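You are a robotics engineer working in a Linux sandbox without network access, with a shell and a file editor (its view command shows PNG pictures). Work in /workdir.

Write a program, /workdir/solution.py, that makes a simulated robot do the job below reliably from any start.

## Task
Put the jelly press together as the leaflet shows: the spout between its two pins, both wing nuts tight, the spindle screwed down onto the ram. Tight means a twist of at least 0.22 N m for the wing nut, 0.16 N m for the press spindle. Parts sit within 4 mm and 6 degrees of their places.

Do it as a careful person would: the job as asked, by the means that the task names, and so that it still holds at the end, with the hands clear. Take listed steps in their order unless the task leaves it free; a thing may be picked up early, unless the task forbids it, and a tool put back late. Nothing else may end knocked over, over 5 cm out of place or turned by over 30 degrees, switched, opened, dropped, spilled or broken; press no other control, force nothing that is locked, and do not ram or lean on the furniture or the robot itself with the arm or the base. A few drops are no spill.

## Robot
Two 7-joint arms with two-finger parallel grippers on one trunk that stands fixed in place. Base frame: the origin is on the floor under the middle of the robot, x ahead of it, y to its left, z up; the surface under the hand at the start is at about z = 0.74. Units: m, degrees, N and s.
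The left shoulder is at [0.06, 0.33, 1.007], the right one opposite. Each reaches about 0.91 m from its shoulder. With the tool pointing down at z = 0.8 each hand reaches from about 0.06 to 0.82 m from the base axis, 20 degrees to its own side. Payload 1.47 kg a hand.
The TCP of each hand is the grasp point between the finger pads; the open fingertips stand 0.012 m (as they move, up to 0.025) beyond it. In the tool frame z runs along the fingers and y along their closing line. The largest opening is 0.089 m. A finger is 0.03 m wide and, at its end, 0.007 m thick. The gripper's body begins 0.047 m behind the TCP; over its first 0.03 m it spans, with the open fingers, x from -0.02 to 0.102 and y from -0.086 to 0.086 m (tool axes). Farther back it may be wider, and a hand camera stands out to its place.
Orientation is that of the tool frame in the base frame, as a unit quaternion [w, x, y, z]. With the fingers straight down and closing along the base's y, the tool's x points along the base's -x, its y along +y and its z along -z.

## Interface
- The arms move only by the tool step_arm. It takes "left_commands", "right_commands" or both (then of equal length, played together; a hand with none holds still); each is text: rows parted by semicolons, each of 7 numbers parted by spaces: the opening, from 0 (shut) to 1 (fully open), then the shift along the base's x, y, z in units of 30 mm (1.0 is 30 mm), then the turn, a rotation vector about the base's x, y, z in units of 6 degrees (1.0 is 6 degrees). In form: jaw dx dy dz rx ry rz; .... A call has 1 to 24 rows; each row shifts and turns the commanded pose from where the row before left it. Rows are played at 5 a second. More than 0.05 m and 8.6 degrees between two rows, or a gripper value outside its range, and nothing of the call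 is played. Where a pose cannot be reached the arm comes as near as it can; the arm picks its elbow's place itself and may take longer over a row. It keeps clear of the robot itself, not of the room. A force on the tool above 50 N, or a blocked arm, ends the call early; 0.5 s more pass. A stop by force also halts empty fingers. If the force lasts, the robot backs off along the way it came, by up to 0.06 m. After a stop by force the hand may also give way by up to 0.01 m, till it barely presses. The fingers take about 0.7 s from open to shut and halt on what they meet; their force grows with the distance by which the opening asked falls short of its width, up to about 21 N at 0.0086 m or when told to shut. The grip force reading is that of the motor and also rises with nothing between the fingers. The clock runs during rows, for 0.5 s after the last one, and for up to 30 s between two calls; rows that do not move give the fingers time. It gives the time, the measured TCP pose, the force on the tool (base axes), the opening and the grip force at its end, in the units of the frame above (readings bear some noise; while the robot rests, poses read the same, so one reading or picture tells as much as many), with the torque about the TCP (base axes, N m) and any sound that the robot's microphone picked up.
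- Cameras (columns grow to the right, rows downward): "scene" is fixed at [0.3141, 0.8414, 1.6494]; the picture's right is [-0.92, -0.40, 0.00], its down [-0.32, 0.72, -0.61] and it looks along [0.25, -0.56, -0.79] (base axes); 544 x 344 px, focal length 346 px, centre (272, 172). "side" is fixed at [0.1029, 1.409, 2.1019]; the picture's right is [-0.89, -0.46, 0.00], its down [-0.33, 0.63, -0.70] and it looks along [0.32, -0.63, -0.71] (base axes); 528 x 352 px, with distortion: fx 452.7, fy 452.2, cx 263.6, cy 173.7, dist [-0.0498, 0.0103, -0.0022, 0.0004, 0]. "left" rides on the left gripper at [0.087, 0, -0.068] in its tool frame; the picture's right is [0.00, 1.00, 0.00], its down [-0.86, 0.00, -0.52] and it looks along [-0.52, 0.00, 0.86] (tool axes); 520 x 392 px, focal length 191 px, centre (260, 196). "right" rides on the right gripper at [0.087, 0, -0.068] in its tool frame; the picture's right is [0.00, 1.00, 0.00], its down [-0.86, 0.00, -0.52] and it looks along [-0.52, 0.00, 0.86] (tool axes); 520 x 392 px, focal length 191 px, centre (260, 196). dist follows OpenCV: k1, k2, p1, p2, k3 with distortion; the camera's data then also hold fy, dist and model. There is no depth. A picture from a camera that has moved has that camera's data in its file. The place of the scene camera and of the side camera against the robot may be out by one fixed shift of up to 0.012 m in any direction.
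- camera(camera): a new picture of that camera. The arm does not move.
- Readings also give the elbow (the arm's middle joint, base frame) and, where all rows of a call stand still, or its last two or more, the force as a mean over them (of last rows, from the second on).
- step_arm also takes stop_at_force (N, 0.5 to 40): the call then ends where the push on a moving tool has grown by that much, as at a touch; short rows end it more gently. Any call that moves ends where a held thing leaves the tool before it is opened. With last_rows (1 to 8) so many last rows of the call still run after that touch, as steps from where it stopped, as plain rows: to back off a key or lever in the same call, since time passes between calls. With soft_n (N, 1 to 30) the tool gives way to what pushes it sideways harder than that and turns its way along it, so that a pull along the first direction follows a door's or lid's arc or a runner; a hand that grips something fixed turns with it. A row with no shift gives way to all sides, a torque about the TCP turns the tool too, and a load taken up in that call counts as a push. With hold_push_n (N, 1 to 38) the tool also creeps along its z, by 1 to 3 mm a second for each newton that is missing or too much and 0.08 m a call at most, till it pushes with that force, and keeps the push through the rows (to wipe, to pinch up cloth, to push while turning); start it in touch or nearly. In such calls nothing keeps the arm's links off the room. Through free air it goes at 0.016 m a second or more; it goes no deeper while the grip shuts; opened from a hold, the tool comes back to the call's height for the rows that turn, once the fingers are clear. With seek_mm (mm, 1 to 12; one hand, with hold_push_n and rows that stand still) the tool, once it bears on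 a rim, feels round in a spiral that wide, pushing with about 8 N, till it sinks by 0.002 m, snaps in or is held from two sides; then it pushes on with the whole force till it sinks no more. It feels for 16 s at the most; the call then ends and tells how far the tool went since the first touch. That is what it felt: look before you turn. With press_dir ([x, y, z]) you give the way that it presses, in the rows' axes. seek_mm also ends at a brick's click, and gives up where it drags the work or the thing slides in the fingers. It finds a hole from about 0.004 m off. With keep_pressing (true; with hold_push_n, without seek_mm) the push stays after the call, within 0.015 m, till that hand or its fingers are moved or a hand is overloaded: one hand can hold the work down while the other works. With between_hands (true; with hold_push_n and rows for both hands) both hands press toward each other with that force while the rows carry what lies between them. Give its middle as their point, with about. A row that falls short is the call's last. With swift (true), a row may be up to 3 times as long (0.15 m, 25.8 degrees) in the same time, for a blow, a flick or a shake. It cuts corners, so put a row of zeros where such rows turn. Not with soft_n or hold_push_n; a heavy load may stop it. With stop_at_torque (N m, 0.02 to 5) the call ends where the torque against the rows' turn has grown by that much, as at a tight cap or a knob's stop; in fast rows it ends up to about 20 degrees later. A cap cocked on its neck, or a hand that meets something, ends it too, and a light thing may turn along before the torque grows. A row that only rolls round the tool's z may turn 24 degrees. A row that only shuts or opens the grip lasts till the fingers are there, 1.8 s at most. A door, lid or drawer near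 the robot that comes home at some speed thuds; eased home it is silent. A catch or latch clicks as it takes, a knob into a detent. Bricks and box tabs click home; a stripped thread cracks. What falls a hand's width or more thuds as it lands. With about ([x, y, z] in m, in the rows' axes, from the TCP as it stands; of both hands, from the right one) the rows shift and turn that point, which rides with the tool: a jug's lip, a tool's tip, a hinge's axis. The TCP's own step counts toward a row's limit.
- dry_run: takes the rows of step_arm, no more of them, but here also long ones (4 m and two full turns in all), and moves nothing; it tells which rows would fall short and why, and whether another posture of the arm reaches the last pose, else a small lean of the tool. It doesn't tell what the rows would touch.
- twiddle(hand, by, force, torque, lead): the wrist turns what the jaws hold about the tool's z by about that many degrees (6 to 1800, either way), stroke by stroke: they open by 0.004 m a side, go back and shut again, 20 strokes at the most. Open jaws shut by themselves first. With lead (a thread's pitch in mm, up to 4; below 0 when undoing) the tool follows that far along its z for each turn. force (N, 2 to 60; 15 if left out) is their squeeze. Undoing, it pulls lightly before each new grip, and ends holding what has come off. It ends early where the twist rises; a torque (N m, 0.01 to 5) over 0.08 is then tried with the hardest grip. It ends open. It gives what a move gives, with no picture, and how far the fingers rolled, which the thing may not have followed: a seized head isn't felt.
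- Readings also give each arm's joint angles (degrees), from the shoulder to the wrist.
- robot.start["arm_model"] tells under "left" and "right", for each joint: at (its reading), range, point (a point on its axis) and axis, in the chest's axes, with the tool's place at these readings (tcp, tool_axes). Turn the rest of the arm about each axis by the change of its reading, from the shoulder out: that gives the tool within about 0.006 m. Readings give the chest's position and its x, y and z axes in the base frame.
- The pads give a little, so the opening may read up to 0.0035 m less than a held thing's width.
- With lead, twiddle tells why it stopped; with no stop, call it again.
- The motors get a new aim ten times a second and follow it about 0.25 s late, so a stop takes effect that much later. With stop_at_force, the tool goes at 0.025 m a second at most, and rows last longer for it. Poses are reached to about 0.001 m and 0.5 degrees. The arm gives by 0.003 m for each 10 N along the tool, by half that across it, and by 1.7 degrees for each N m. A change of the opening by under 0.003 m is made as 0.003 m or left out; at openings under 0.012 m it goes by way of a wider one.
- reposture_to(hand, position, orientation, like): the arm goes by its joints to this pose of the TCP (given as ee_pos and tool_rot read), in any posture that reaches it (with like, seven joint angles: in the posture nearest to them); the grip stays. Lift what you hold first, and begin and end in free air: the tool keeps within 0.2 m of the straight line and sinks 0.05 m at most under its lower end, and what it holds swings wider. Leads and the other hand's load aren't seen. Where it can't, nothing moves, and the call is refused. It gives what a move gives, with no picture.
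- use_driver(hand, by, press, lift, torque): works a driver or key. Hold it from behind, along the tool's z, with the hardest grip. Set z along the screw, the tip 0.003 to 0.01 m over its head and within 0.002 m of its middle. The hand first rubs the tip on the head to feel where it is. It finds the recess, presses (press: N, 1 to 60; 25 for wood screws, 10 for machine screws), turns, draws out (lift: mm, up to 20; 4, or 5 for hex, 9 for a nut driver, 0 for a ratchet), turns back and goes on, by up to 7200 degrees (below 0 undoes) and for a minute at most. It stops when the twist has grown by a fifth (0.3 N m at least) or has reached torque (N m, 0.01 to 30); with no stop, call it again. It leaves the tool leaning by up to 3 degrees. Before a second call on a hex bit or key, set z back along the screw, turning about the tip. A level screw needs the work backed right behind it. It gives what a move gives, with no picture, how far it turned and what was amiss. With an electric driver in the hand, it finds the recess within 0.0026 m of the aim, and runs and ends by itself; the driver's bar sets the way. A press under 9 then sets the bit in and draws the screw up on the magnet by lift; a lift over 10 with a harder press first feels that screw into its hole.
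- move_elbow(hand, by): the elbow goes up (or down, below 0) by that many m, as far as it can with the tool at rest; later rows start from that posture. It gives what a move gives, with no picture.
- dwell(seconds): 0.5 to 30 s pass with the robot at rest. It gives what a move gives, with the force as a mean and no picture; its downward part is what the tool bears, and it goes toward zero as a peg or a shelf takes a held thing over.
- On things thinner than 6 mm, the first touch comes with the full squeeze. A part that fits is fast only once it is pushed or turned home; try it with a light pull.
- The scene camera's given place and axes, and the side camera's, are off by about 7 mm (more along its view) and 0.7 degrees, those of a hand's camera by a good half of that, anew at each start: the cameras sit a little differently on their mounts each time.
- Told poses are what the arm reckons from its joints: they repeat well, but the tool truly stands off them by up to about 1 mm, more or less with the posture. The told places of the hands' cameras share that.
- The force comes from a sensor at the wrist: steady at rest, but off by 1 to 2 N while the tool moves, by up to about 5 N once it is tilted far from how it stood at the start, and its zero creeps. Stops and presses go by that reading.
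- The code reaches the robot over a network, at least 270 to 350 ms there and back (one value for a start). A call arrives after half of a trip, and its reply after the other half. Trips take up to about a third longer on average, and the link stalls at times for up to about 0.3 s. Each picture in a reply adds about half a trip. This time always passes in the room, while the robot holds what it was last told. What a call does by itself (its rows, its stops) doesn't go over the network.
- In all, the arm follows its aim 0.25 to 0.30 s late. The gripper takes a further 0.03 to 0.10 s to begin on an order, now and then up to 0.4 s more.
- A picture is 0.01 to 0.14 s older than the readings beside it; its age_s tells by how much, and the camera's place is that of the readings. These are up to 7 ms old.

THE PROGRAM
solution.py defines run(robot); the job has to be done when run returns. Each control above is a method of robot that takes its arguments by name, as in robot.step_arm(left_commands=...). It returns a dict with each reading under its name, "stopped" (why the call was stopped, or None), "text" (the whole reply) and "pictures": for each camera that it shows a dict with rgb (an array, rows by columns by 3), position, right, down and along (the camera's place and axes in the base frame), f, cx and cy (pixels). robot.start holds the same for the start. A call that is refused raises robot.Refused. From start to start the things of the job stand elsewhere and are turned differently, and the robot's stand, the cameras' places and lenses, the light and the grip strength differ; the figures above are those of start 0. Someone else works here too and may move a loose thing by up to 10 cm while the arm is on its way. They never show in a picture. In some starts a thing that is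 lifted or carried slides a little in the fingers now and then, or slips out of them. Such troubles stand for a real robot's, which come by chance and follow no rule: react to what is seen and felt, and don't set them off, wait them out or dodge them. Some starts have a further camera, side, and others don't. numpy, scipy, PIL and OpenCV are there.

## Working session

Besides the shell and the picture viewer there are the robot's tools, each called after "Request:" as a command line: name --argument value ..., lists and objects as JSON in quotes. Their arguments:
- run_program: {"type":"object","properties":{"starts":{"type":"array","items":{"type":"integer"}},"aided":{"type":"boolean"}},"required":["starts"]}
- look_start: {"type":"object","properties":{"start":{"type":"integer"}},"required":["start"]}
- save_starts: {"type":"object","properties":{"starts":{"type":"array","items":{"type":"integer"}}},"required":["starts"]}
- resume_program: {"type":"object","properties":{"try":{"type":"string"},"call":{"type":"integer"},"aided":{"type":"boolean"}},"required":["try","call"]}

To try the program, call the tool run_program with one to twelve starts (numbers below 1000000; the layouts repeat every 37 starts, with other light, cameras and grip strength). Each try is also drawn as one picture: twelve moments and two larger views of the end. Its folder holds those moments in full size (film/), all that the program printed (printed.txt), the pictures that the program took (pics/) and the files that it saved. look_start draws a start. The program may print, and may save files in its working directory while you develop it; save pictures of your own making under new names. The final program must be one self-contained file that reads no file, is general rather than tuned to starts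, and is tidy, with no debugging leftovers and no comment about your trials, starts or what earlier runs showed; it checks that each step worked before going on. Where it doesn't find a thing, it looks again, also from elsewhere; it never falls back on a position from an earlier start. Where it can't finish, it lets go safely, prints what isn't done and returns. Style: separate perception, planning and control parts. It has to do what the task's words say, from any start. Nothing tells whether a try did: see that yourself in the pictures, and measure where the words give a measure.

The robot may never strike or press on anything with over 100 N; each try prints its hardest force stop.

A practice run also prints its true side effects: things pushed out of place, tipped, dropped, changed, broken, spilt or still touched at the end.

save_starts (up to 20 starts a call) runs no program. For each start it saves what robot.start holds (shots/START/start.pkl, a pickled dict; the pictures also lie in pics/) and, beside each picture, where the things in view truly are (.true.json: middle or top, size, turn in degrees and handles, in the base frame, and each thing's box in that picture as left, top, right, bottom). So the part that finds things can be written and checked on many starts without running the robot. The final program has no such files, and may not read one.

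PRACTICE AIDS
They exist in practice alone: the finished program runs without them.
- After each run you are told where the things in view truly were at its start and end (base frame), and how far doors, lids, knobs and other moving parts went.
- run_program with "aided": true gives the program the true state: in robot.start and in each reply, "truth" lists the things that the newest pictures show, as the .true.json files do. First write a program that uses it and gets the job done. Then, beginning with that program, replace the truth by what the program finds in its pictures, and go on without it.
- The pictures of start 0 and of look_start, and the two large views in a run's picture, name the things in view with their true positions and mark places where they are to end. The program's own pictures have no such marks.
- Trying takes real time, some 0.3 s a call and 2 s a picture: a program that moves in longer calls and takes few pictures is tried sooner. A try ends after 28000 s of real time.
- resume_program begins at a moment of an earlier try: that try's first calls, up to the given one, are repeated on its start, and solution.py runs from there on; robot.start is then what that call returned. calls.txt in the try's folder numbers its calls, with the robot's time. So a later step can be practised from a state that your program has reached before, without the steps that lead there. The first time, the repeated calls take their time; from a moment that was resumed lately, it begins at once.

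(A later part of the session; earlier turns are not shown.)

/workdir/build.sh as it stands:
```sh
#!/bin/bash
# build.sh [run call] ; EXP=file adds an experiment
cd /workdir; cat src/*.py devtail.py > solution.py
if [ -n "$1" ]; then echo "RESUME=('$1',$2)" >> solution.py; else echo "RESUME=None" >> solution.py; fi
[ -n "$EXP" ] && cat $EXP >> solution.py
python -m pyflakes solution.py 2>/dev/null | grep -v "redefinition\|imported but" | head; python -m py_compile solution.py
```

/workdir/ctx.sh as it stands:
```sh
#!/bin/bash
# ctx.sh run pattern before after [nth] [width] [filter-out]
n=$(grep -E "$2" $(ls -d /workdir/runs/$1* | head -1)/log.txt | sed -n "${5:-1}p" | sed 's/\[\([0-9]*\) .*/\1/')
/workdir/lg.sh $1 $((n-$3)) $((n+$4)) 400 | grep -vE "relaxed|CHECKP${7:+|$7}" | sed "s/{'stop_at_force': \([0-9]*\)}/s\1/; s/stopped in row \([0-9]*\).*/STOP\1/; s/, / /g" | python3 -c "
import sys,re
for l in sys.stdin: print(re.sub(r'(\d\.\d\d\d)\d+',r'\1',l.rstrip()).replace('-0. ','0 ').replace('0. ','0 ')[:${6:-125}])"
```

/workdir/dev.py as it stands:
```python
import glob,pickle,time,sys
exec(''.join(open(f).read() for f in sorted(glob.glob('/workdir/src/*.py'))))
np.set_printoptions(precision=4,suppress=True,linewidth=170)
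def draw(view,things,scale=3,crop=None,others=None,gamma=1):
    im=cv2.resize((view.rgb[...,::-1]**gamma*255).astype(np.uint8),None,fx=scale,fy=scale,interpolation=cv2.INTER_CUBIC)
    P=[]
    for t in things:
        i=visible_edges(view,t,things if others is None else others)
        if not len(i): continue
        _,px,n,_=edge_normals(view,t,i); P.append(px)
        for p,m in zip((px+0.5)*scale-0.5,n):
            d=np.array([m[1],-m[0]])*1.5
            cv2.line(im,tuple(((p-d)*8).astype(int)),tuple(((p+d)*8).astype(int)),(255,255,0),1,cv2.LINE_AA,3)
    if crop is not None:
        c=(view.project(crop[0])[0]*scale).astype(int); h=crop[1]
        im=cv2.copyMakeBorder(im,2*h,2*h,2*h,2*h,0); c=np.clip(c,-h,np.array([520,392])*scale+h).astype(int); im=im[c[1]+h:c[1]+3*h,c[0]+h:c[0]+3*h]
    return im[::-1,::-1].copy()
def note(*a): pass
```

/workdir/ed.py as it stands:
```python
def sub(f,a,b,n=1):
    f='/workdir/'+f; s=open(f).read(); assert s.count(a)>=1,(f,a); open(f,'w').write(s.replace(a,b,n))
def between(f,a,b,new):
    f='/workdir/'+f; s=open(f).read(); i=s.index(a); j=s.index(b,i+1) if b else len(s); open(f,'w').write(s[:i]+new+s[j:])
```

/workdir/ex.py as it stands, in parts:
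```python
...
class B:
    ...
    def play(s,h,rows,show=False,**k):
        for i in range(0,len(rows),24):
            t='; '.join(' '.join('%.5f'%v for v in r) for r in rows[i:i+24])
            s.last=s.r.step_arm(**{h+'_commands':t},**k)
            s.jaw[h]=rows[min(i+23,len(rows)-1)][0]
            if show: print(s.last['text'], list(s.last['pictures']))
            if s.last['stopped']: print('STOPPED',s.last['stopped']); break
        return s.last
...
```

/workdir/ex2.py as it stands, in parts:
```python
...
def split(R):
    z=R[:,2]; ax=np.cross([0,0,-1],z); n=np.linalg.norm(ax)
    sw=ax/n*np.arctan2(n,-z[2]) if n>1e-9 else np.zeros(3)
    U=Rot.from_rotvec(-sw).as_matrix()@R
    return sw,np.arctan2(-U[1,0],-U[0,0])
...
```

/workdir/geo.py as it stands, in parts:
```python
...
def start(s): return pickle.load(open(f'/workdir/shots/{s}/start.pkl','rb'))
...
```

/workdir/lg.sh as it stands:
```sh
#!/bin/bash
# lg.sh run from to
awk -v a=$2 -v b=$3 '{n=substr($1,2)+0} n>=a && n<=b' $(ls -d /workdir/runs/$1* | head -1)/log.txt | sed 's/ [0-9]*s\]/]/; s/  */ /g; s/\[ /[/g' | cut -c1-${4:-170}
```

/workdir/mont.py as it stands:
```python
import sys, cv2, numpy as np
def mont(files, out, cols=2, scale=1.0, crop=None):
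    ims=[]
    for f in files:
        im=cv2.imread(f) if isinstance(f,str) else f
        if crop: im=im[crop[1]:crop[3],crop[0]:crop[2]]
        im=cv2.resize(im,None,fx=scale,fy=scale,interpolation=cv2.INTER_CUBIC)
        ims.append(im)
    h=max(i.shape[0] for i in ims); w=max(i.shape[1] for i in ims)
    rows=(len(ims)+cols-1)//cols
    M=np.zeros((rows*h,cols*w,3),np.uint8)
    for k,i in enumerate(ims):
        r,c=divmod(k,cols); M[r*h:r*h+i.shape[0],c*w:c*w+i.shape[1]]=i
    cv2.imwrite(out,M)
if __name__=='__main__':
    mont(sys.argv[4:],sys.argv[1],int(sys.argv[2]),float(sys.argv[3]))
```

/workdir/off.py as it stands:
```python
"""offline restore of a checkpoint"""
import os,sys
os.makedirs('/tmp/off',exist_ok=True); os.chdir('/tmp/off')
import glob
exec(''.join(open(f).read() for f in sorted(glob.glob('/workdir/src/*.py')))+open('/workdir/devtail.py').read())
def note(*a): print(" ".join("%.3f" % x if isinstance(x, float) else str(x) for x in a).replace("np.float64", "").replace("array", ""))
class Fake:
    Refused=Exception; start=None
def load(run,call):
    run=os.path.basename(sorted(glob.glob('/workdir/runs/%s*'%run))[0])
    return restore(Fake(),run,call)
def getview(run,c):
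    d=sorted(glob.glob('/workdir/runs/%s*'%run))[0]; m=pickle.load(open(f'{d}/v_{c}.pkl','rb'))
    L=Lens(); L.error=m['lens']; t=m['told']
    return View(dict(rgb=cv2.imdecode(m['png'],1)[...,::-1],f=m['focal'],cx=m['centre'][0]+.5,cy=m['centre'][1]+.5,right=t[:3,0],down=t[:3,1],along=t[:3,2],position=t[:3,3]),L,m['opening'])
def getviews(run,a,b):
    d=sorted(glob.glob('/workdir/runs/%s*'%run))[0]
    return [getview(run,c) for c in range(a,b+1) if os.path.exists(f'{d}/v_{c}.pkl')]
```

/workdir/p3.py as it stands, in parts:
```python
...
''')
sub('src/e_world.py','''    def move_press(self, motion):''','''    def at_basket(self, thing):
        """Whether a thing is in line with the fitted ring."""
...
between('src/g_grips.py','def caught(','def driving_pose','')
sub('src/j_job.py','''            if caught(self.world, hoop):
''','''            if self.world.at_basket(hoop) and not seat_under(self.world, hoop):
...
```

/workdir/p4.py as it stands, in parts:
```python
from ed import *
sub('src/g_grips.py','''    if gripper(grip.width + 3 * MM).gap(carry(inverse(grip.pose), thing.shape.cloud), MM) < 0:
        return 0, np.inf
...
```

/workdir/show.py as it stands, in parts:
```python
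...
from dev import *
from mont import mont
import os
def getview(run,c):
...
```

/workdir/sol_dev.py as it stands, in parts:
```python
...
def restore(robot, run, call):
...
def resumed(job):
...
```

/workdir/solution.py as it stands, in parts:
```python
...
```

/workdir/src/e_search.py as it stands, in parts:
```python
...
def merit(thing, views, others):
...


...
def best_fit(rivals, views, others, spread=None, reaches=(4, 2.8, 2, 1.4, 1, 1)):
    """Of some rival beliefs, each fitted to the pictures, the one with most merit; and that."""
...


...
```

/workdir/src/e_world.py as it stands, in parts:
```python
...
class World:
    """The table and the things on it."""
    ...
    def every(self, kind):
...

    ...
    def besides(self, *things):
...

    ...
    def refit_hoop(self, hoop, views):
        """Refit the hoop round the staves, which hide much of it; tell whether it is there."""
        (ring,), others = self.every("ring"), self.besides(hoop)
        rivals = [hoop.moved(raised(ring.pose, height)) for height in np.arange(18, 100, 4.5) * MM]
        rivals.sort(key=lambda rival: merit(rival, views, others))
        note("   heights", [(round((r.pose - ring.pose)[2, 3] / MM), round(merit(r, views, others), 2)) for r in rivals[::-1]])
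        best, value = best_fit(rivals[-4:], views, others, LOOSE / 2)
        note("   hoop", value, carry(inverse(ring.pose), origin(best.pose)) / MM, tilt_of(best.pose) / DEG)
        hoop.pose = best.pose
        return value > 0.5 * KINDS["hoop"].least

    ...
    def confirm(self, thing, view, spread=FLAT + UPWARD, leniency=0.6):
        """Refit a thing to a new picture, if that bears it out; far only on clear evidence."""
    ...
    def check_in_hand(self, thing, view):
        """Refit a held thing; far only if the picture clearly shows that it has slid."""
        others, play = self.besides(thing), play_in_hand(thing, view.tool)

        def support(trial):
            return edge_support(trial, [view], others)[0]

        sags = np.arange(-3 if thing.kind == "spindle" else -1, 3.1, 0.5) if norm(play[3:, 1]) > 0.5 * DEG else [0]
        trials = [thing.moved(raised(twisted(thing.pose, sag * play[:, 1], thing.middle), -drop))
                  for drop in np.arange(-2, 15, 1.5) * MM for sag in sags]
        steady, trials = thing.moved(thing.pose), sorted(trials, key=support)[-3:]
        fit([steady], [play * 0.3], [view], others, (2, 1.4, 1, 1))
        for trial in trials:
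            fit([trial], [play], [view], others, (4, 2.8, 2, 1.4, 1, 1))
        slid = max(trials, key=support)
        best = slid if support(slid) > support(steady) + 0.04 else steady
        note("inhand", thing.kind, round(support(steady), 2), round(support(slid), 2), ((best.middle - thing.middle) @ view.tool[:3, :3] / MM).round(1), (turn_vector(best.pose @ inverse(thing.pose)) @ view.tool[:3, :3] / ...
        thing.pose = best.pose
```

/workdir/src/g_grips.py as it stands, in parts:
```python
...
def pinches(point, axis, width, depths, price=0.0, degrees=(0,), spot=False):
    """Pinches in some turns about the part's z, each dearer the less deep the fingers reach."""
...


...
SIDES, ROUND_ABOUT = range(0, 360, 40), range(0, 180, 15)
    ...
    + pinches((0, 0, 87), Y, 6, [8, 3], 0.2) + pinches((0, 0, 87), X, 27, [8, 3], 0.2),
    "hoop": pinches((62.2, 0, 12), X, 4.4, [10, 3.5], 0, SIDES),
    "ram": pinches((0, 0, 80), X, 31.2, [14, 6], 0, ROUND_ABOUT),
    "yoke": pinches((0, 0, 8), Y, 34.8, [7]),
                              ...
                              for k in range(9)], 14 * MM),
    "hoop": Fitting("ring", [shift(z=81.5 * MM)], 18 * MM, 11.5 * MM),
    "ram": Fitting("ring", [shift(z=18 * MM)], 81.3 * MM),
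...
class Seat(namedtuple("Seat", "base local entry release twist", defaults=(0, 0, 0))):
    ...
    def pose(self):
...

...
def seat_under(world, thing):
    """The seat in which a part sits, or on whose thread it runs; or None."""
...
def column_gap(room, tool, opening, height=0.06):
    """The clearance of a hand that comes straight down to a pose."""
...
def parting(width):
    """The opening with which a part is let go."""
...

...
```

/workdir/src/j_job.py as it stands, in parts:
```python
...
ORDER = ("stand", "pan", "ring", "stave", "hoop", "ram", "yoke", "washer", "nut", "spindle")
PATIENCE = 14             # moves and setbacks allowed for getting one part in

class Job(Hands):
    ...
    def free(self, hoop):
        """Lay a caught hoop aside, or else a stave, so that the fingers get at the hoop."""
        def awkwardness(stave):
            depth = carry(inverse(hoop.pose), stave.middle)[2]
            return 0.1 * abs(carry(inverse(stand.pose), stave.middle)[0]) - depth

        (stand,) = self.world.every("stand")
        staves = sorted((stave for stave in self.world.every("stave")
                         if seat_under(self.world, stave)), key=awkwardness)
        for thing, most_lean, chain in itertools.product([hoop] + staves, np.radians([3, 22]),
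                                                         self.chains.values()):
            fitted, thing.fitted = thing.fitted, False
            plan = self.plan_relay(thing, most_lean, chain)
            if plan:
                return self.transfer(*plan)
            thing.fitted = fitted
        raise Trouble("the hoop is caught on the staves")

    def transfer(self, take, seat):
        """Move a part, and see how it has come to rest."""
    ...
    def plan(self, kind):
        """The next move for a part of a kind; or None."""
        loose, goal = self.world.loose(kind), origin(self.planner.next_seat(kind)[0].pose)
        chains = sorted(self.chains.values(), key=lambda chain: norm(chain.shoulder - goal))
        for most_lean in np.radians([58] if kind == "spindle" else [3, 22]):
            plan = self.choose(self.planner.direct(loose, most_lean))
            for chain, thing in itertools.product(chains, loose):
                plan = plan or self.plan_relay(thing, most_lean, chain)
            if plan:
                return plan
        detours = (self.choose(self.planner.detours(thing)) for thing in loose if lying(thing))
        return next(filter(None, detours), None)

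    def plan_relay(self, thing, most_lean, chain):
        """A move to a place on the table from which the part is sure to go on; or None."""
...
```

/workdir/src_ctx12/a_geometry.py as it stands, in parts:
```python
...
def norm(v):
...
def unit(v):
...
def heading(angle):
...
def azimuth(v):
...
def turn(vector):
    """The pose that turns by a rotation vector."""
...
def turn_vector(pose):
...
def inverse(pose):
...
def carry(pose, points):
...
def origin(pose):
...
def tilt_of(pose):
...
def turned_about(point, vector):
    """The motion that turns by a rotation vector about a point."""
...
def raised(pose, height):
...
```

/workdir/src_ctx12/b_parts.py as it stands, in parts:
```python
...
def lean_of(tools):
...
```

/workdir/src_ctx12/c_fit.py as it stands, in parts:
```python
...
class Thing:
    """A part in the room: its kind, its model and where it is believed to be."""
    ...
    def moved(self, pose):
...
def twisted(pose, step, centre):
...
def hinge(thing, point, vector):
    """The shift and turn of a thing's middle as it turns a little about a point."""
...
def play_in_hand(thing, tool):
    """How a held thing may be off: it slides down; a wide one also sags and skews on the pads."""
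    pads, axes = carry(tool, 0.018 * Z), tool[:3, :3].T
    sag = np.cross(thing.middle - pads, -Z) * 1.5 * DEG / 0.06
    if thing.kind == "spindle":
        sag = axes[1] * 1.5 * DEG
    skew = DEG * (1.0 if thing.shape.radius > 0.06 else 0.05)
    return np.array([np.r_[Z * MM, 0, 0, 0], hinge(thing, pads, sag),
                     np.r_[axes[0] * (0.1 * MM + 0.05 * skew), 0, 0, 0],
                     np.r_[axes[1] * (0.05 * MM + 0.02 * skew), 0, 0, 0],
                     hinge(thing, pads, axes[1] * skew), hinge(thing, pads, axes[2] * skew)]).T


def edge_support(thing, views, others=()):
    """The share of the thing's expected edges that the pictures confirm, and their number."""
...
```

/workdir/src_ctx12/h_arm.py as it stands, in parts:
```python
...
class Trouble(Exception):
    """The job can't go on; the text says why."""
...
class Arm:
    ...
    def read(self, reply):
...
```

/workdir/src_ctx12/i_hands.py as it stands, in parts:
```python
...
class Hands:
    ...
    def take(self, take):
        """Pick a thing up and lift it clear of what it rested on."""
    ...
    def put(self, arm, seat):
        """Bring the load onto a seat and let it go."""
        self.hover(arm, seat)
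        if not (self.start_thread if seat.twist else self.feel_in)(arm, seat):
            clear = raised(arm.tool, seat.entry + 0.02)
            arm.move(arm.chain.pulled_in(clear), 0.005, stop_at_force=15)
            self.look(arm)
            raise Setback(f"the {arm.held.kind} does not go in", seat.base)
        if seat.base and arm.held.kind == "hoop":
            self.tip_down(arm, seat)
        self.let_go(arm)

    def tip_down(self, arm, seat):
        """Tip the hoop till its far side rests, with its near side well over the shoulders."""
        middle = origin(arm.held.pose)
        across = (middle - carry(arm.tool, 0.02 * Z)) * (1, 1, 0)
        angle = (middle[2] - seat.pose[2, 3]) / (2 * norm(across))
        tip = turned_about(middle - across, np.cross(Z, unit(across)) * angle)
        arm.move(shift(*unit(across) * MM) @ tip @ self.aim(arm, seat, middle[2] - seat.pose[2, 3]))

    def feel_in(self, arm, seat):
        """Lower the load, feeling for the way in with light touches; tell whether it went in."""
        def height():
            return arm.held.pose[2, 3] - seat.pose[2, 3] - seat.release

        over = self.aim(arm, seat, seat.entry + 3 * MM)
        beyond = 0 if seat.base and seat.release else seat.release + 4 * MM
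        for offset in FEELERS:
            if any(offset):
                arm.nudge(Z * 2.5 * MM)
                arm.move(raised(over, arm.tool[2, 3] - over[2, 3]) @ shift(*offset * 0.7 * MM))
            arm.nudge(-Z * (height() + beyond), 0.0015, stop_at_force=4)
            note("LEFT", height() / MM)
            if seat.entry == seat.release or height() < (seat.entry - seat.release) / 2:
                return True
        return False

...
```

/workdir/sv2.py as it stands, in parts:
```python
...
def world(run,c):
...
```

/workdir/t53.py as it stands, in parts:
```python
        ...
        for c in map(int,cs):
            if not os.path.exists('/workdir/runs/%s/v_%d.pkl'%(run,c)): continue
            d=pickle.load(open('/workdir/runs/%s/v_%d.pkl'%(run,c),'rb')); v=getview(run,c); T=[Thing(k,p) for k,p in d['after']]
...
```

Request:
resume_program --try "042_start358" --call 445

```text
start 358: the program ran to its end; ended at 1059 s after 3 calls; force stops 0; side effects: none; picture: runs/052_start358/film.png
truly, at the start (base frame, m): jelly press stand middle [0.583, 0.192, 0.835], turned -89.0 degrees; juice pan middle [0.444, 0.543, 0.75], turned 67.0 degrees; socket ring middle [0.689, 0.44, 0.749], turned -77.0 degrees; oak stave middle [0.339, 0.085, 0.787], turned -55.0 degrees; oak stave middle [0.427, 0.037, 0.787], turned -19.0 degrees; oak stave middle [0.427, -0.304, 0.787], turned -121.0 degrees; oak stave middle [0.326, -0.06, 0.787], turned 127.0 degrees; oak stave middle [0.444, 0.154, 0.787], turned 82.0 degrees; oak stave middle [0.516, -0.084, 0.787], turned -108.0 degrees; oak stave middle [0.385, -0.096, 0.795], turned -90.0 degrees; oak stave middle [0.726, -0.105, 0.787], turned -113.0 degrees; oak stave middle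 [0.353, -0.303, 0.787], turned -164.0 degrees; basket hoop middle [0.612, -0.069, 0.748], turned -93.0 degrees; wooden ram middle [0.763, 0.619, 0.788], turned 122.0 degrees; press yoke middle [0.39, 0.191, 0.751], turned -92.0 degrees; thick washer middle [0.501, -0.2, 0.758], turned -90.0 degrees
truly, at the end (base frame, m): jelly press stand middle [0.583, 0.192, 0.835], turned -89.0 degrees; juice pan middle [0.569, 0.191, 0.782], turned -89.0 degrees; socket ring middle [0.586, 0.191, 0.785], turned -89.0 degrees; oak stave middle [0.609, 0.238, 0.828], turned -29.0 degrees; oak stave middle [0.574, 0.244, 0.828], turned -169.0 degrees; oak stave middle [0.53, 0.189, 0.828], turned 91.0 degrees; oak stave middle [0.541, 0.225, 0.828], turned 51.0 degrees; oak stave middle [0.576, 0.139, 0.828], turned -9.0 degrees; oak stave middle [0.612, 0.146, 0.828], turned -149.0 degrees; oak stave middle [0.544, 0.156, 0.828], turned -49.0 degrees; oak stave middle [0.634, 0.21, 0.828], turned 111.0 degrees; oak stave middle [0.635, 0.174, 0.828], turned 72.0 degrees; basket hoop middle [0.587, 0.193, 0.85], turned -129.0 degrees; wooden ram middle [0.763, 0.619, 0.788], turned 122.0 degrees; press yoke middle [0.39, 0.191, 0.751], turned -92.0 degrees; thick washer middle [0.501, -0.2, 0.758], turned -90.0 degrees
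[0.6416, 0.215, 0.9051] [0.4, 0.3, -1.7]
```

```bash
cd /workdir && export OMP_NUM_THREADS=1; cat > p5.py <<'E'
from ed import *
sub('src/g_grips.py','''    "hoop": pinches((62.2, 0, 12), X, 4.4, [10, 3.5], 0, SIDES),
''','''    "hoop": (pinches((62.2, 0, 12), X, 4.4, [10, 3.5], 0, SIDES)
             + pinches((64.9, 0, 12), X, 7, [3], 0.3, range(20, 360, 40))),
''')
sub('src/g_grips.py','18 * MM, 11.5 * MM),','18 * MM, 3 * MM),')
sub('src/i_hands.py','''        if seat.base and arm.held.kind == "hoop":
            self.tip_down(arm, seat)
''','')
between('src/i_hands.py','    def tip_down(','    def feel_in','')
sub('src/j_job.py','''np.radians([58] if kind == "spindle" else [3, 22])''','''np.radians(MOST_LEANS.get(kind, (3, 22)))''')
sub('src/j_job.py','''        for thing, most_lean, chain in itertools.product([hoop] + staves, np.radians([3, 22]),
                                                         self.chains.values()):
''','''        for thing, chain in itertools.product([hoop] + staves, self.chains.values()):
''')
sub('src/j_job.py','''            plan = self.plan_relay(thing, most_lean, chain)
            if plan:
                return self.transfer(*plan)
            thing.fitted''','''            plan = self.plan_relay(thing, 48 * DEG, chain)
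            if plan:
                return self.transfer(*plan)
            thing.fitted''')
sub('src/j_job.py','''PATIENCE =''','''# How far the tool may lean as it fits a part, in degrees. It leans for the hoop so that a corner
# of the finger goes down between two tenons.
MOST_LEANS = {"spindle": (58,), "hoop": (48,)}
PATIENCE =''')
E
python p5.py; cat > t54.py <<'E'
exec(open('/workdir/off.py').read())
j=load('042_start358',425); W=j.world; j.relax=lambda arm: None
for s in W.every('stave'): s.fitted=True
t=time.process_time(); take,seat=j.plan('hoop'); print(time.process_time()-t)
tool=take.thing.pose@take.grip.closing; put=seat.pose@take.grip.pose
print(take.hand,take.grip.width,take.opening,lean_of(tool)/DEG,origin(tool),origin(put),seat.base,tool[:3,0],put[:3,0],put[:3,2])
room=j.planner.room(take.thing)
for r in (0,1,2,3,4,5): print(r,column_gap(room,raised(put,r*MM),parting(take.grip.width))/MM)
E
python t54.py; cat t27.py | head -40
```

```text
3.7259627790000005
left 0.007 0.028999999999999998 45.0 [ 0.574 -0.015  0.777] [0.519 0.205 0.896] <__main__.Thing object at 0x7fdd92520190> [0.629 0.323 0.707] [0.226 0.67  0.707] [ 0.226  0.67  -0.707]
0 -0.905005523502464
1 -0.19789874231589122
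2 0.5092080388706816
3 1.2163148200572542
4 1.923421601243827
5 2.6305283824302887
"""offline planner dry run on the survey bed"""
from sv2 import *
import dev
S=pickle.load(open('shots/0/start.pkl','rb'))
class R: start=S
def desc(tag,take,seat): 
    th=take.thing; return '[%s %s %s w%.0f/%.0f lean%.0f,%.0f%s%s]'%(tag,th.kind[:3],take.hand[0],take.grip.width*1e3,take.opening*1e3,lean_of(th.pose@take.grip.closing)/DEG,lean_of(seat.pose@take.grip.pose)/DEG,' tilt%.0f'%(tilt_of(seat.pose)/DEG) if tilt_of(seat.pose)>0.05 else '',' lev' if apart(take.grip.pose,take.grip.closing)[1]>0.01 else '')
for n in (list(map(int,sys.argv[2:])) or range(37))[int(sys.argv[1])::2]:
    H=Job(R()); W=H.world; W.outline=world(bed(n),cks(bed(n))[0])[0].outline
    W.things=[Thing(k,p,Shape(s,6*MM) if s else None) for k,p,s in pickle.load(open('/tmp/w%d.pkl'%n,'rb'))]
    W.things=[t for t in W.things if t.kind!='clutter' or t.shape.high[2]>TABLE+0.05]
    for a in H.arms.values():
        side=np.sign(a.chain.shoulder[1]); r=H.route(a,tool_pose((0.3, side * 0.55, SURVEY_HEIGHT + 0.02), side * 130 * DEG)); a.joints=r.joints; a.tool=a.chain.forward(r.joints)[0]
    H.relax=lambda a: None
    for a in H.arms.values(): a.joints=a.chain.elbow_up(a.tool)
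    relays=0; out=[]; t0=time.time()
    if W.missing('washer'): W.things.append(Thing('washer',W.every('board')[0].pose@shift(0.0055,0,0.016)))
    for kind in ORDER[1:]:
        for k in range(len(W.every(kind))):
            for tries in range(4):
                plan=H.plan(kind)
                if not plan or tries==3:
                    out.append('FAIL %s %d'%(kind,k)); pickle.dump([(t.kind,t.pose,t.fitted,t.shape.solids if t.kind=='clutter' else None) for t in W.things],open('/tmp/f%d%s.pkl'%(n,kind),'wb')); th=W.loose(kind)[0]; th.pose=H.planner.next_seat(kind)[0].pose; th.fitted=True; break
                take,seat=plan; th=take.thing
                if lying(th) or (not seat.base and tries) or seat.base and lean_of(seat.pose@take.grip.pose)>0.05: out.append(desc('put' if seat.base else 'relay',take,seat))
                if not seat.base: relays+=1
                th.pose=seat.pose
                if seat.base: th.fitted=True; break
                th.pose=set_down(th)
    print(n,'R%d'%relays,' '.join(out),'%.0fs'%(time.time()-t0),flush=True)
```

```bash
cd /workdir && cat > exp_hoop.py <<'E'
def experiment(robot):
    job = restore(robot, RUN, CALL)
    real = job.advance
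    def adv(kind):
        if kind == "ram": raise Trouble("enough")
        return real(kind)
    job.advance = adv
    job.clear_away = lambda: None
    resumed(job)
RUN, CALL = "042_start358", 425
E
EXP=exp_hoop.py ./build.sh
```

```text
(no output)
```

Request:
resume_program --try "042_start358" --call 425 --aided true

```text
start 358: the program ran to its end; ended at 1060 s after 23 calls; force stops 0; side effects: none; picture: runs/053_start358/film.png
truly, at the start (base frame, m): jelly press stand middle [0.583, 0.192, 0.835], turned -89.0 degrees; juice pan middle [0.444, 0.543, 0.75], turned 67.0 degrees; socket ring middle [0.689, 0.44, 0.749], turned -77.0 degrees; oak stave middle [0.339, 0.085, 0.787], turned -55.0 degrees; oak stave middle [0.427, 0.037, 0.787], turned -19.0 degrees; oak stave middle [0.427, -0.304, 0.787], turned -121.0 degrees; oak stave middle [0.326, -0.06, 0.787], turned 127.0 degrees; oak stave middle [0.444, 0.154, 0.787], turned 82.0 degrees; oak stave middle [0.516, -0.084, 0.787], turned -108.0 degrees; oak stave middle [0.385, -0.096, 0.795], turned -90.0 degrees; oak stave middle [0.726, -0.105, 0.787], turned -113.0 degrees; oak stave middle [0.353, -0.303, 0.787], turned -164.0 degrees; basket hoop middle [0.612, -0.069, 0.748], turned -93.0 degrees; wooden ram middle [0.763, 0.619, 0.788], turned 122.0 degrees; press yoke middle [0.39, 0.191, 0.751], turned -92.0 degrees; thick washer middle [0.501, -0.2, 0.758], turned -90.0 degrees
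truly, at the end (base frame, m): jelly press stand middle [0.583, 0.192, 0.835], turned -89.0 degrees; juice pan middle [0.569, 0.191, 0.782], turned -89.0 degrees; socket ring middle [0.586, 0.191, 0.785], turned -89.0 degrees; oak stave middle [0.611, 0.24, 0.827], turned -29.0 degrees; oak stave middle [0.573, 0.246, 0.827], turned -169.0 degrees; oak stave middle [0.527, 0.189, 0.827], turned 91.0 degrees; oak stave middle [0.54, 0.226, 0.827], turned 51.0 degrees; oak stave middle [0.575, 0.136, 0.827], turned -9.0 degrees; oak stave middle [0.613, 0.143, 0.827], turned -149.0 degrees; oak stave middle [0.541, 0.154, 0.827], turned -49.0 degrees; oak stave middle [0.636, 0.211, 0.827], turned 112.0 degrees; oak stave middle [0.637, 0.173, 0.827], turned 72.0 degrees; basket hoop middle [0.585, 0.193, 0.865], turned -48.0 degrees; wooden ram middle [0.763, 0.619, 0.788], turned 122.0 degrees; press yoke middle [0.39, 0.191, 0.751], turned -92.0 degrees; thick washer middle [0.501, -0.2, 0.758], turned -90.0 degrees
Stopped: enough
undone: ['ram', 'yoke', 'washer', 'nut', 'spindle']
```

```bash
cd /workdir && ./ctx.sh 053_start358 "TAKE.*hoop" 0 45 1 150 "relax\|repost"
```

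```text
[425] TAKE left hoop [0.608 -0.071 0.748] tilt 0 lean 45 width 0.007 opening 0.029
[426] . l 16x[47.4 -204.6 70 41.7 -29.2 -58.2] p [574. -15.8 980.9] F [-0.9 -0.3 -0.7] T [0.07 -0.16 0.03] w29.1 g0
[427] confirm hoop 0.560 [-0.847 1.08 0 ] 0.560 [-0.994 1.35 0 ] [0 0 0.576]
[428] . l 3x[-0.8 1.2 0 0.2 0 0.6] p [572.8 -14.5 981.1] F [-1.0 -0.2 -0.6] T [0.04 -0.15 0.0] w29.1 g0
[429] . l 11x[0.4 -0.1 -185.3 -0.4 0.1 0 ] s10 p [573.2 -14.6 795.9] F [-0.7 -0.4 -0.5] T [0.05 -0.12 0.04] w29.1 g0
[430] confirm hoop 0.470 [-0.568 0.553 0 ] 0.490 [-0.864 0.753 0 ] [0 0 0.143]
[431] . l 3x[-1. 0.4 -3.9 0.2 -0.1 0.1] p [572. -14.3 791.8] F [-0.9 -0.3 -0.5] T [0.05 -0.14 0.01] w29.1 g0
[432] . l 5x[0.2 0.1 -14.6 0.1 -0.2 0 ] s4 p [572.8 -13.9 776.9] F [-0.8 -0.4 -0.7] T [0.06 -0.14 0.03] w29.1 g0
[433] . l 3x[0 0 0 0 0 0.] p [572.9 -14. 777.1] F [-1.2 -0.6 -0.6] T [0.13 -0.14 0.04] w6.8 g22
[434] . l 9x[0 0 30 0 0 0.] s8 p [572.5 -14. 807. ] F [-0.9 -0.3 -1.6] T [0.11 -0.14 0.02] w6.8 g21
[435] truth-belief(tool axes) hoop [0.9 2.4 0.6] tilt 0 0.000
[435] inhand hoop 0.210 0.340 [-4.5 1. 3.1] [-1.7 -0.1 -1.1] MOVED
[436] . l 19x[-52.8 219.6 192.2 2.6 2.9 44.4] p [519.8 205.9 999. ] F [-2.0 -1.2 -1.6] T [0.2 -0.18 -0.14] w6.8 g22
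[437] truth-belief(tool axes) hoop [4.9 0.8 -2.4] tilt 2 0.000
[437] inhand hoop 0.360 0.510 [-0.5 0.2 -0.9] [-1.3 0.4 0.2]
[437] confirm ring 0.340 [-0.19 0.056 0 ] 0.370 [-0.578 -0.403 -0.009] [0 0 1.274]
[437] off [-0.621 -1.38 96.924] [-1.037 -0.505 -1.357]
[438] . l 3x[-0.4 -0.3 0 0 1.2 1.4] p [519.5 204.6 998.9] F [-1.8 -1.2 -1.6] T [0.19 -0.13 -0.13] w6.8 g22
[439] . l 14x[-0.1 1. -57.5 -0.2 0 -0.1] s4 p [519.4 206.1 941.8] F [-1.7 -1.4 -1.5] T [0.2 -0.13 -0.11] w6.8 g21
[440] truth-belief(tool axes) hoop [5.8 0.6 -2.3] tilt 3 0.000
[440] inhand hoop 0.520 0.610 [0.6 -0.8 -1.9] [0 0.1 1.3] MOVED
[440] confirm ring 0.400 [-0.271 -0.037 0 ] 0.420 [-0.52 -0.108 -0.125] [0 0 0.449]
[440] off [-0.106 1.197 39.787] [0.878 -0.074 -0.97 ]
[441] . l 3x[0.3 -1.2 0 -0.5 -0.7 1. ] p [520.1 205.3 941.6] F [-1.8 -1.1 -1.6] T [0.19 -0.16 -0.13] w6.8 g21
[442] . l 6x[-0.4 -0.4 -18.5 0 0 -0.1] s4 p [519.5 204.3 923.4] F [-1.9 -1.3 -1.5] T [0.2 -0.15 -0.14] w6.8 g22
[443] truth-belief(tool axes) hoop [4.9 1.5 0.3] tilt 2 0.000
[443] inhand hoop 0.610 0.700 [0.8 -0.6 -1.7] [0.2 -0.2 1.1] MOVED
[443] confirm ring 0.440 [-0.254 -0.016 -0.001] 0.450 [-0.128 -0.1 -0.512] [0 0 0.074]
[443] off [-1.514 -0.142 24.334] [0.678 0.581 -0.642]
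[444] . l 3x[-0.2 0.6 -3.2 0.2 -0.9 0.6] s4 p [519.9 205.3 919.9] F [-1.9 -1.4 -1.7] T [0.23 -0.16 -0.14] w6.8 g22
[445] . l 15x[0 0 -18.2 0 0 0 ] s4 p [519.9 205.6 902.1] F [-1.8 -1.4 -1.5] T [0.22 -0.14 -0.12] w6.8 g22
[445] LEFT 0.420
[446] . l 3x[0 0 0 0 0 0.] p [519.9 205.5 902.1] F [-1.8 -1.5 -0.8] T [0.22 -0.2 -0.12] w16.1 g0
[447] . l 4x[0 0 15. 0 0 0.] p [519.4 205.4 916.8] F [-1.9 -1.3 -0.9] T [0.21 -0.22 -0.14] w16.1 g0
[448] confirm hoop 0.310 [-0.023 0.008 -0.008] 0.460 [0.038 0.282 -1.945] [-0.18 0.133 -0.245]
[448] SEATED hoop True [0.236 0.096 -1.953] [0.032 0.221 -0.245]
[448] TROUBLE enough Traceback (most recent call last):
```

```bash
cd /workdir && export OMP_NUM_THREADS=1; cat > t55.py <<'E'
exec(open('/workdir/off.py').read())
run=sys.argv[1]; cs=list(map(int,sys.argv[2].split(',')))
def get(c,key):
    d=pickle.load(open('/workdir/runs/%s/v_%d.pkl'%(run,c),'rb')); return [Thing(k,p) for k,p in d[key]]
v0=getview(run,cs[0]); h0,=[t for t in get(cs[0],'things') if t.kind=='hoop']; load0=inverse(v0.tool)@h0.pose
for c in cs:
    v=getview(run,c); W=World(); W.things=get(c,'things'); h,=W.every('hoop'); h.pose=v.tool@load0; p=h.pose
    out=unit((h.middle-origin(v.tool))*(1,1,0)); B=np.array([out,np.cross(Z,out),Z])
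    t=time.process_time(); W.check_in_hand(h,v); print(c,'shift',B@(h.middle-carry(p,h.shape.middle))/MM,'turn',B@turn_vector(h.pose@inverse(p))/DEG,'%.1fs'%(time.process_time()-t))
    best=None
    for s in itertools.product((-3,0,3),(-3,0,3),(-3,0,3)):
        r=h.moved(turned_about(carry(v.tool,0.025*Z),np.array(s)@B*DEG)@p); fit([r],[LOOSE/4],[v],W.besides(h),(4,2.8,2,1.4,1,1,1,1)); e=edge_support(r,[v],W.besides(h))[0]
        if not best or e>best[0]: best=e,r
    r=best[1]; print('   free %.2f'%best[0],B@(r.middle-carry(p,h.shape.middle))/MM,'turn',B@turn_vector(r.pose@inverse(p))/DEG)
E
python t55.py 053_start358 435,437,440,443; python show.py 053_start358 435,443 1.5
```

```text
inhand hoop 0.210 0.340 [-4.5  1.   3.1] [-1.7 -0.1 -1.1] MOVED
435 shift [ 0.867 -1.036 -5.422] turn [-0.207 -1.986 -0.465] 0.3s
   free 0.77 [-0.815 -3.455 -0.827] turn [-0.377 -0.768 -3.445]
inhand hoop 0.230 0.360 [-4.2  1.   3. ] [-1.8 -0.1 -1.4] MOVED
437 shift [ 0.797 -0.915 -5.155] turn [-0.306 -2.254 -0.34 ] 0.4s
   free 0.71 [-0.555 -3.349 -1.445] turn [-0.203 -0.773 -3.458]
inhand hoop 0.230 0.350 [-5.2  1.3  4.2] [-1.7 -0.3 -1. ] MOVED
440 shift [ 0.912 -0.78  -6.661] turn [-0.407 -1.884 -0.414] 0.4s
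   free 0.71 [-0.684 -3.101 -1.47 ] turn [-0.73  -0.818 -3.743]
inhand hoop 0.240 0.330 [-4.9  1.   4.1] [-1.6 -0.4 -1.1] MOVED
443 shift [ 0.71  -0.667 -6.427] turn [-0.488 -1.87  -0.307] 0.4s
   free 0.71 [-0.729 -3.486 -1.273] turn [-0.107 -0.764 -3.404]
```

View /workdir/v/a.png

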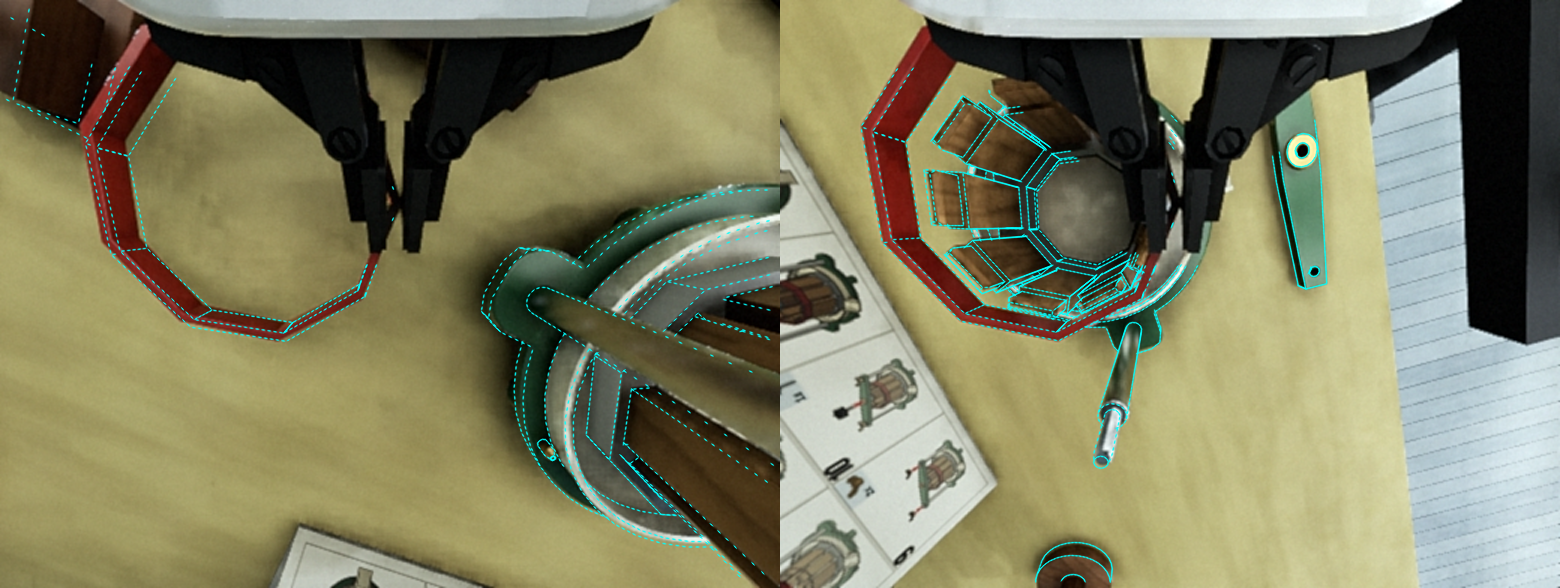

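```bash
cd /workdir && export OMP_NUM_THREADS=1; cat > p6.py <<'E'
from ed import *
sub('src/c_fit.py','''hinge(thing, pads, axes[1] * skew), hinge(thing, pads, axes[2] * skew)]).T''','''hinge(thing, pads, axes[1] * skew), hinge(thing, pads, upright * skew)]).T''')
sub('src/c_fit.py','''    skew = DEG * (1.0 if thing.shape.radius > 0.06 else 0.05)
''','''    skew = DEG * (1.0 if thing.shape.radius > 0.06 else 0.05)
    upright = unit(Z - axes[1] * axes[1, 2])
''')
between('src/e_world.py','        sags = np.arange(-3','        steady, trials =','''        def swung(start, way, amounts):
            return [start.moved(twisted(start.pose, amount * way, start.middle)) for amount in amounts]

        skews = np.arange(-9, 10) if thing.kind == "hoop" else [0]
        sags = np.arange(-3 if thing.kind == "spindle" else -1, 3.1, 0.5)
        skewed = max(swung(thing, play[:, 5], skews), key=support)
        trials = [trial for dropped in swung(skewed, -play[:, 0], np.arange(-2, 15, 1.5))
                  for trial in swung(dropped, play[:, 1], sags if norm(play[3:, 1]) > 0.5 * DEG else [0])]
''')
E
python p6.py; python t55.py 053_start358 435,437,440,443; sed -n '/def check_in_hand/,$p' src/e_world.py
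```

```text
inhand hoop 0.210 0.770 [-3.1 -0.5 -1.9] [-3.  -0.2  1.8] MOVED
435 shift [-0.765 -3.472 -0.893] turn [-0.306 -0.789 -3.383] 0.4s
   free 0.77 [-0.815 -3.455 -0.827] turn [-0.377 -0.768 -3.445]
inhand hoop 0.230 0.710 [-3.4 -0.3 -1.4] [-2.9  0.1  1.8] MOVED
437 shift [-0.54  -3.425 -1.407] turn [-0.097 -0.731 -3.292] 0.4s
   free 0.71 [-0.555 -3.349 -1.445] turn [-0.203 -0.773 -3.458]
inhand hoop 0.230 0.710 [-3.4 -0.3 -1.5] [-2.8  0.   1.8] MOVED
440 shift [-0.628 -3.434 -1.353] turn [-0.188 -0.671 -3.264] 0.5s
   free 0.71 [-0.684 -3.101 -1.47 ] turn [-0.73  -0.818 -3.743]
inhand hoop 0.240 0.710 [-3.5 -0.3 -1.5] [-2.8  0.1  1.8] MOVED
443 shift [-0.606 -3.499 -1.38 ] turn [-0.107 -0.769 -3.271] 0.5s
   free 0.71 [-0.729 -3.486 -1.273] turn [-0.107 -0.764 -3.404]
    def check_in_hand(self, thing, view):
        """Refit a held thing; far only if the picture clearly shows that it has slid."""
        others, play = self.besides(thing), play_in_hand(thing, view.tool)

        def support(trial):
            return edge_support(trial, [view], others)[0]

        def swung(start, way, amounts):
            return [start.moved(twisted(start.pose, amount * way, start.middle)) for amount in amounts]

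        skews = np.arange(-9, 10) if thing.kind == "hoop" else [0]
        sags = np.arange(-3 if thing.kind == "spindle" else -1, 3.1, 0.5)
        skewed = max(swung(thing, play[:, 5], skews), key=support)
        trials = [trial for dropped in swung(skewed, -play[:, 0], np.arange(-2, 15, 1.5))
                  for trial in swung(dropped, play[:, 1], sags if norm(play[3:, 1]) > 0.5 * DEG else [0])]
        steady, trials = thing.moved(thing.pose), sorted(trials, key=support)[-3:]
        fit([steady], [play * 0.3], [view], others, (2, 1.4, 1, 1))
        for trial in trials:
            fit([trial], [play], [view], others, (4, 2.8, 2, 1.4, 1, 1))
        slid = max(trials, key=support)
        best = slid if support(slid) > support(steady) + 0.04 else steady
        note("inhand", thing.kind, round(support(steady), 2), round(support(slid), 2), ((best.middle - thing.middle) @ view.tool[:3, :3] / MM).round(1), (turn_vector(best.pose @ inverse(thing.pose)) @ view.tool[:3, :3] / DEG).round(1), "MOVED" * int(apart(best.pose, thing.pose)[0] > 1.5 * MM))
        thing.pose = best.pose
```

```bash
cd /workdir && export OMP_NUM_THREADS=1; cat > p7.py <<'E'
from ed import *
between('src/e_world.py','        (ring,), others = self.every("ring"), self.besides(hoop)','        note("   hoop"','''        (ring,), others = self.every("ring"), self.besides(hoop)
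        tilts = [0 * Z] + [tilt * DEG * heading(k * NINTH) for tilt in (7, 15) for k in range(9)]
        rivals = [hoop.moved(raised(ring.pose, height) @ turn(tilt))
                  for height in np.arange(25.5, 100, 8) * MM for tilt in tilts]
        rivals.sort(key=lambda rival: merit(rival, views, others))
        best, value = best_fit(rivals[-8:], views, others, LOOSE / 2)
''')
between('src/j_job.py','        def awkwardness(stave):','        for thing, chain in itertools.product([hoop]','''        (ring,), (stand,) = self.world.every("ring"), self.world.every("stand")
        staves = [stave for stave in self.world.every("stave") if seat_under(self.world, stave)]
        staves.sort(key=lambda stave: 0.15 * abs(carry(inverse(stand.pose), stave.middle)[0])
                    - carry(inverse(hoop.pose), stave.middle)[2])
''')
sub('src/j_job.py','''            fitted, thing.fitted = thing.fitted, False
''','''            fitted, thing.fitted = thing.fitted, False
            if thing is not hoop:
                self.world.confirm(thing, ...)
'''.replace('''            if thing is not hoop:
                self.world.confirm(thing, ...)
''',''))
E
python p7.py; cat > t50.py <<'E'
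exec(open('/workdir/off.py').read())
j=load('042_start358',449); W=j.world; h,=W.every('hoop'); vs=getviews('045_start358',450,460); print(len(vs))
t=time.process_time(); print(W.refit_hoop(h,vs),h.middle,azimuth(h.pose[:3,2])/DEG,time.process_time()-t)
ring,=W.every('ring')
for s in W.every('stave'):
    out=unit((s.middle-ring.middle)*(1,1,0)); o=W.besides(s); a=merit(s,vs,o)
    r,v=best_fit([s.moved(turned_about(origin(s.pose),np.cross(out,Z)*k*DEG)@s.pose) for k in (0,2,4)],vs,o,LOOSE/10)
    note(azimuth(out)/DEG,a,v,tilt_of(r.pose)/DEG,(r.middle-s.middle)/MM,[round(merit(r,[x],o),2) for x in vs])
j.transfer=lambda take,seat: print("TRANSFER",take.hand,take.thing.kind,take.thing.middle,take.grip.width,origin(take.grip.pose),origin(seat.pose)) or setattr(j,'last',(take,seat))
j.relax=lambda arm: None
t=time.process_time(); j.free(W.every('hoop')[0]); print(time.process_time()-t)
take,seat=j.last; take.thing.pose=seat.pose
t=time.process_time(); j.free(W.every('hoop')[0]); print(time.process_time()-t)
E
python t50.py
```

```text
4
   hoop 0.368 [-0.186 -0.937 64.773] 16.317
True [0.583 0.188 0.849] -56.231793603348024 6.993891628
-18.438 0.234 0.501 3.433 [-2.746  1.906  0.918] [(0.32), (0.51), (0.52), (0.53)]
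21.298 0.258 0.444 3.839 [-1.857 -1.57  -0.514] [(0.37), (0.47), (0.43), (0.45)]
60.194 0.262 0.486 3.378 [-1.436 -3.56   0.51 ] [(0.48), (0.42), (0.48), (0.38)]
139.126 0.256 0.384 4.534 [ 2.067 -1.702  0.665] [(0.35), (0.4), (0.36), (0.41)]
-96.108 0.308 0.431 3.166 [-0.515  2.855  0.182] [(0.45), (0.36), (0.46), (0.39)]
-136.673 0.265 0.391 3.078 [0.057 1.716 0.341] [(0.36), (0.52), (0.38), (0.32)]
-57.320 0.262 0.469 4.546 [-1.269  2.751  0.766] [(0.37), (0.49), (0.47), (0.48)]
98.727 0.279 0.419 3.893 [ 0.812 -4.008  0.562] [(0.45), (0.49), (0.23), (0.42)]
-178.360 0.222 0.382 3.470 [3.829 0.57  0.318] [(0.37), (0.33), (0.41), (0.4)]
TRANSFER left hoop [0.583 0.188 0.849] 0.0044 [0.007 0.062 0.029] [0.66 0.45 0.74]
8.413691422
TRANSFER left hoop [0.66  0.448 0.748] 0.0044 [0.062 0.    0.027] [0.66 0.45 0.74]
6.462694216000003
```

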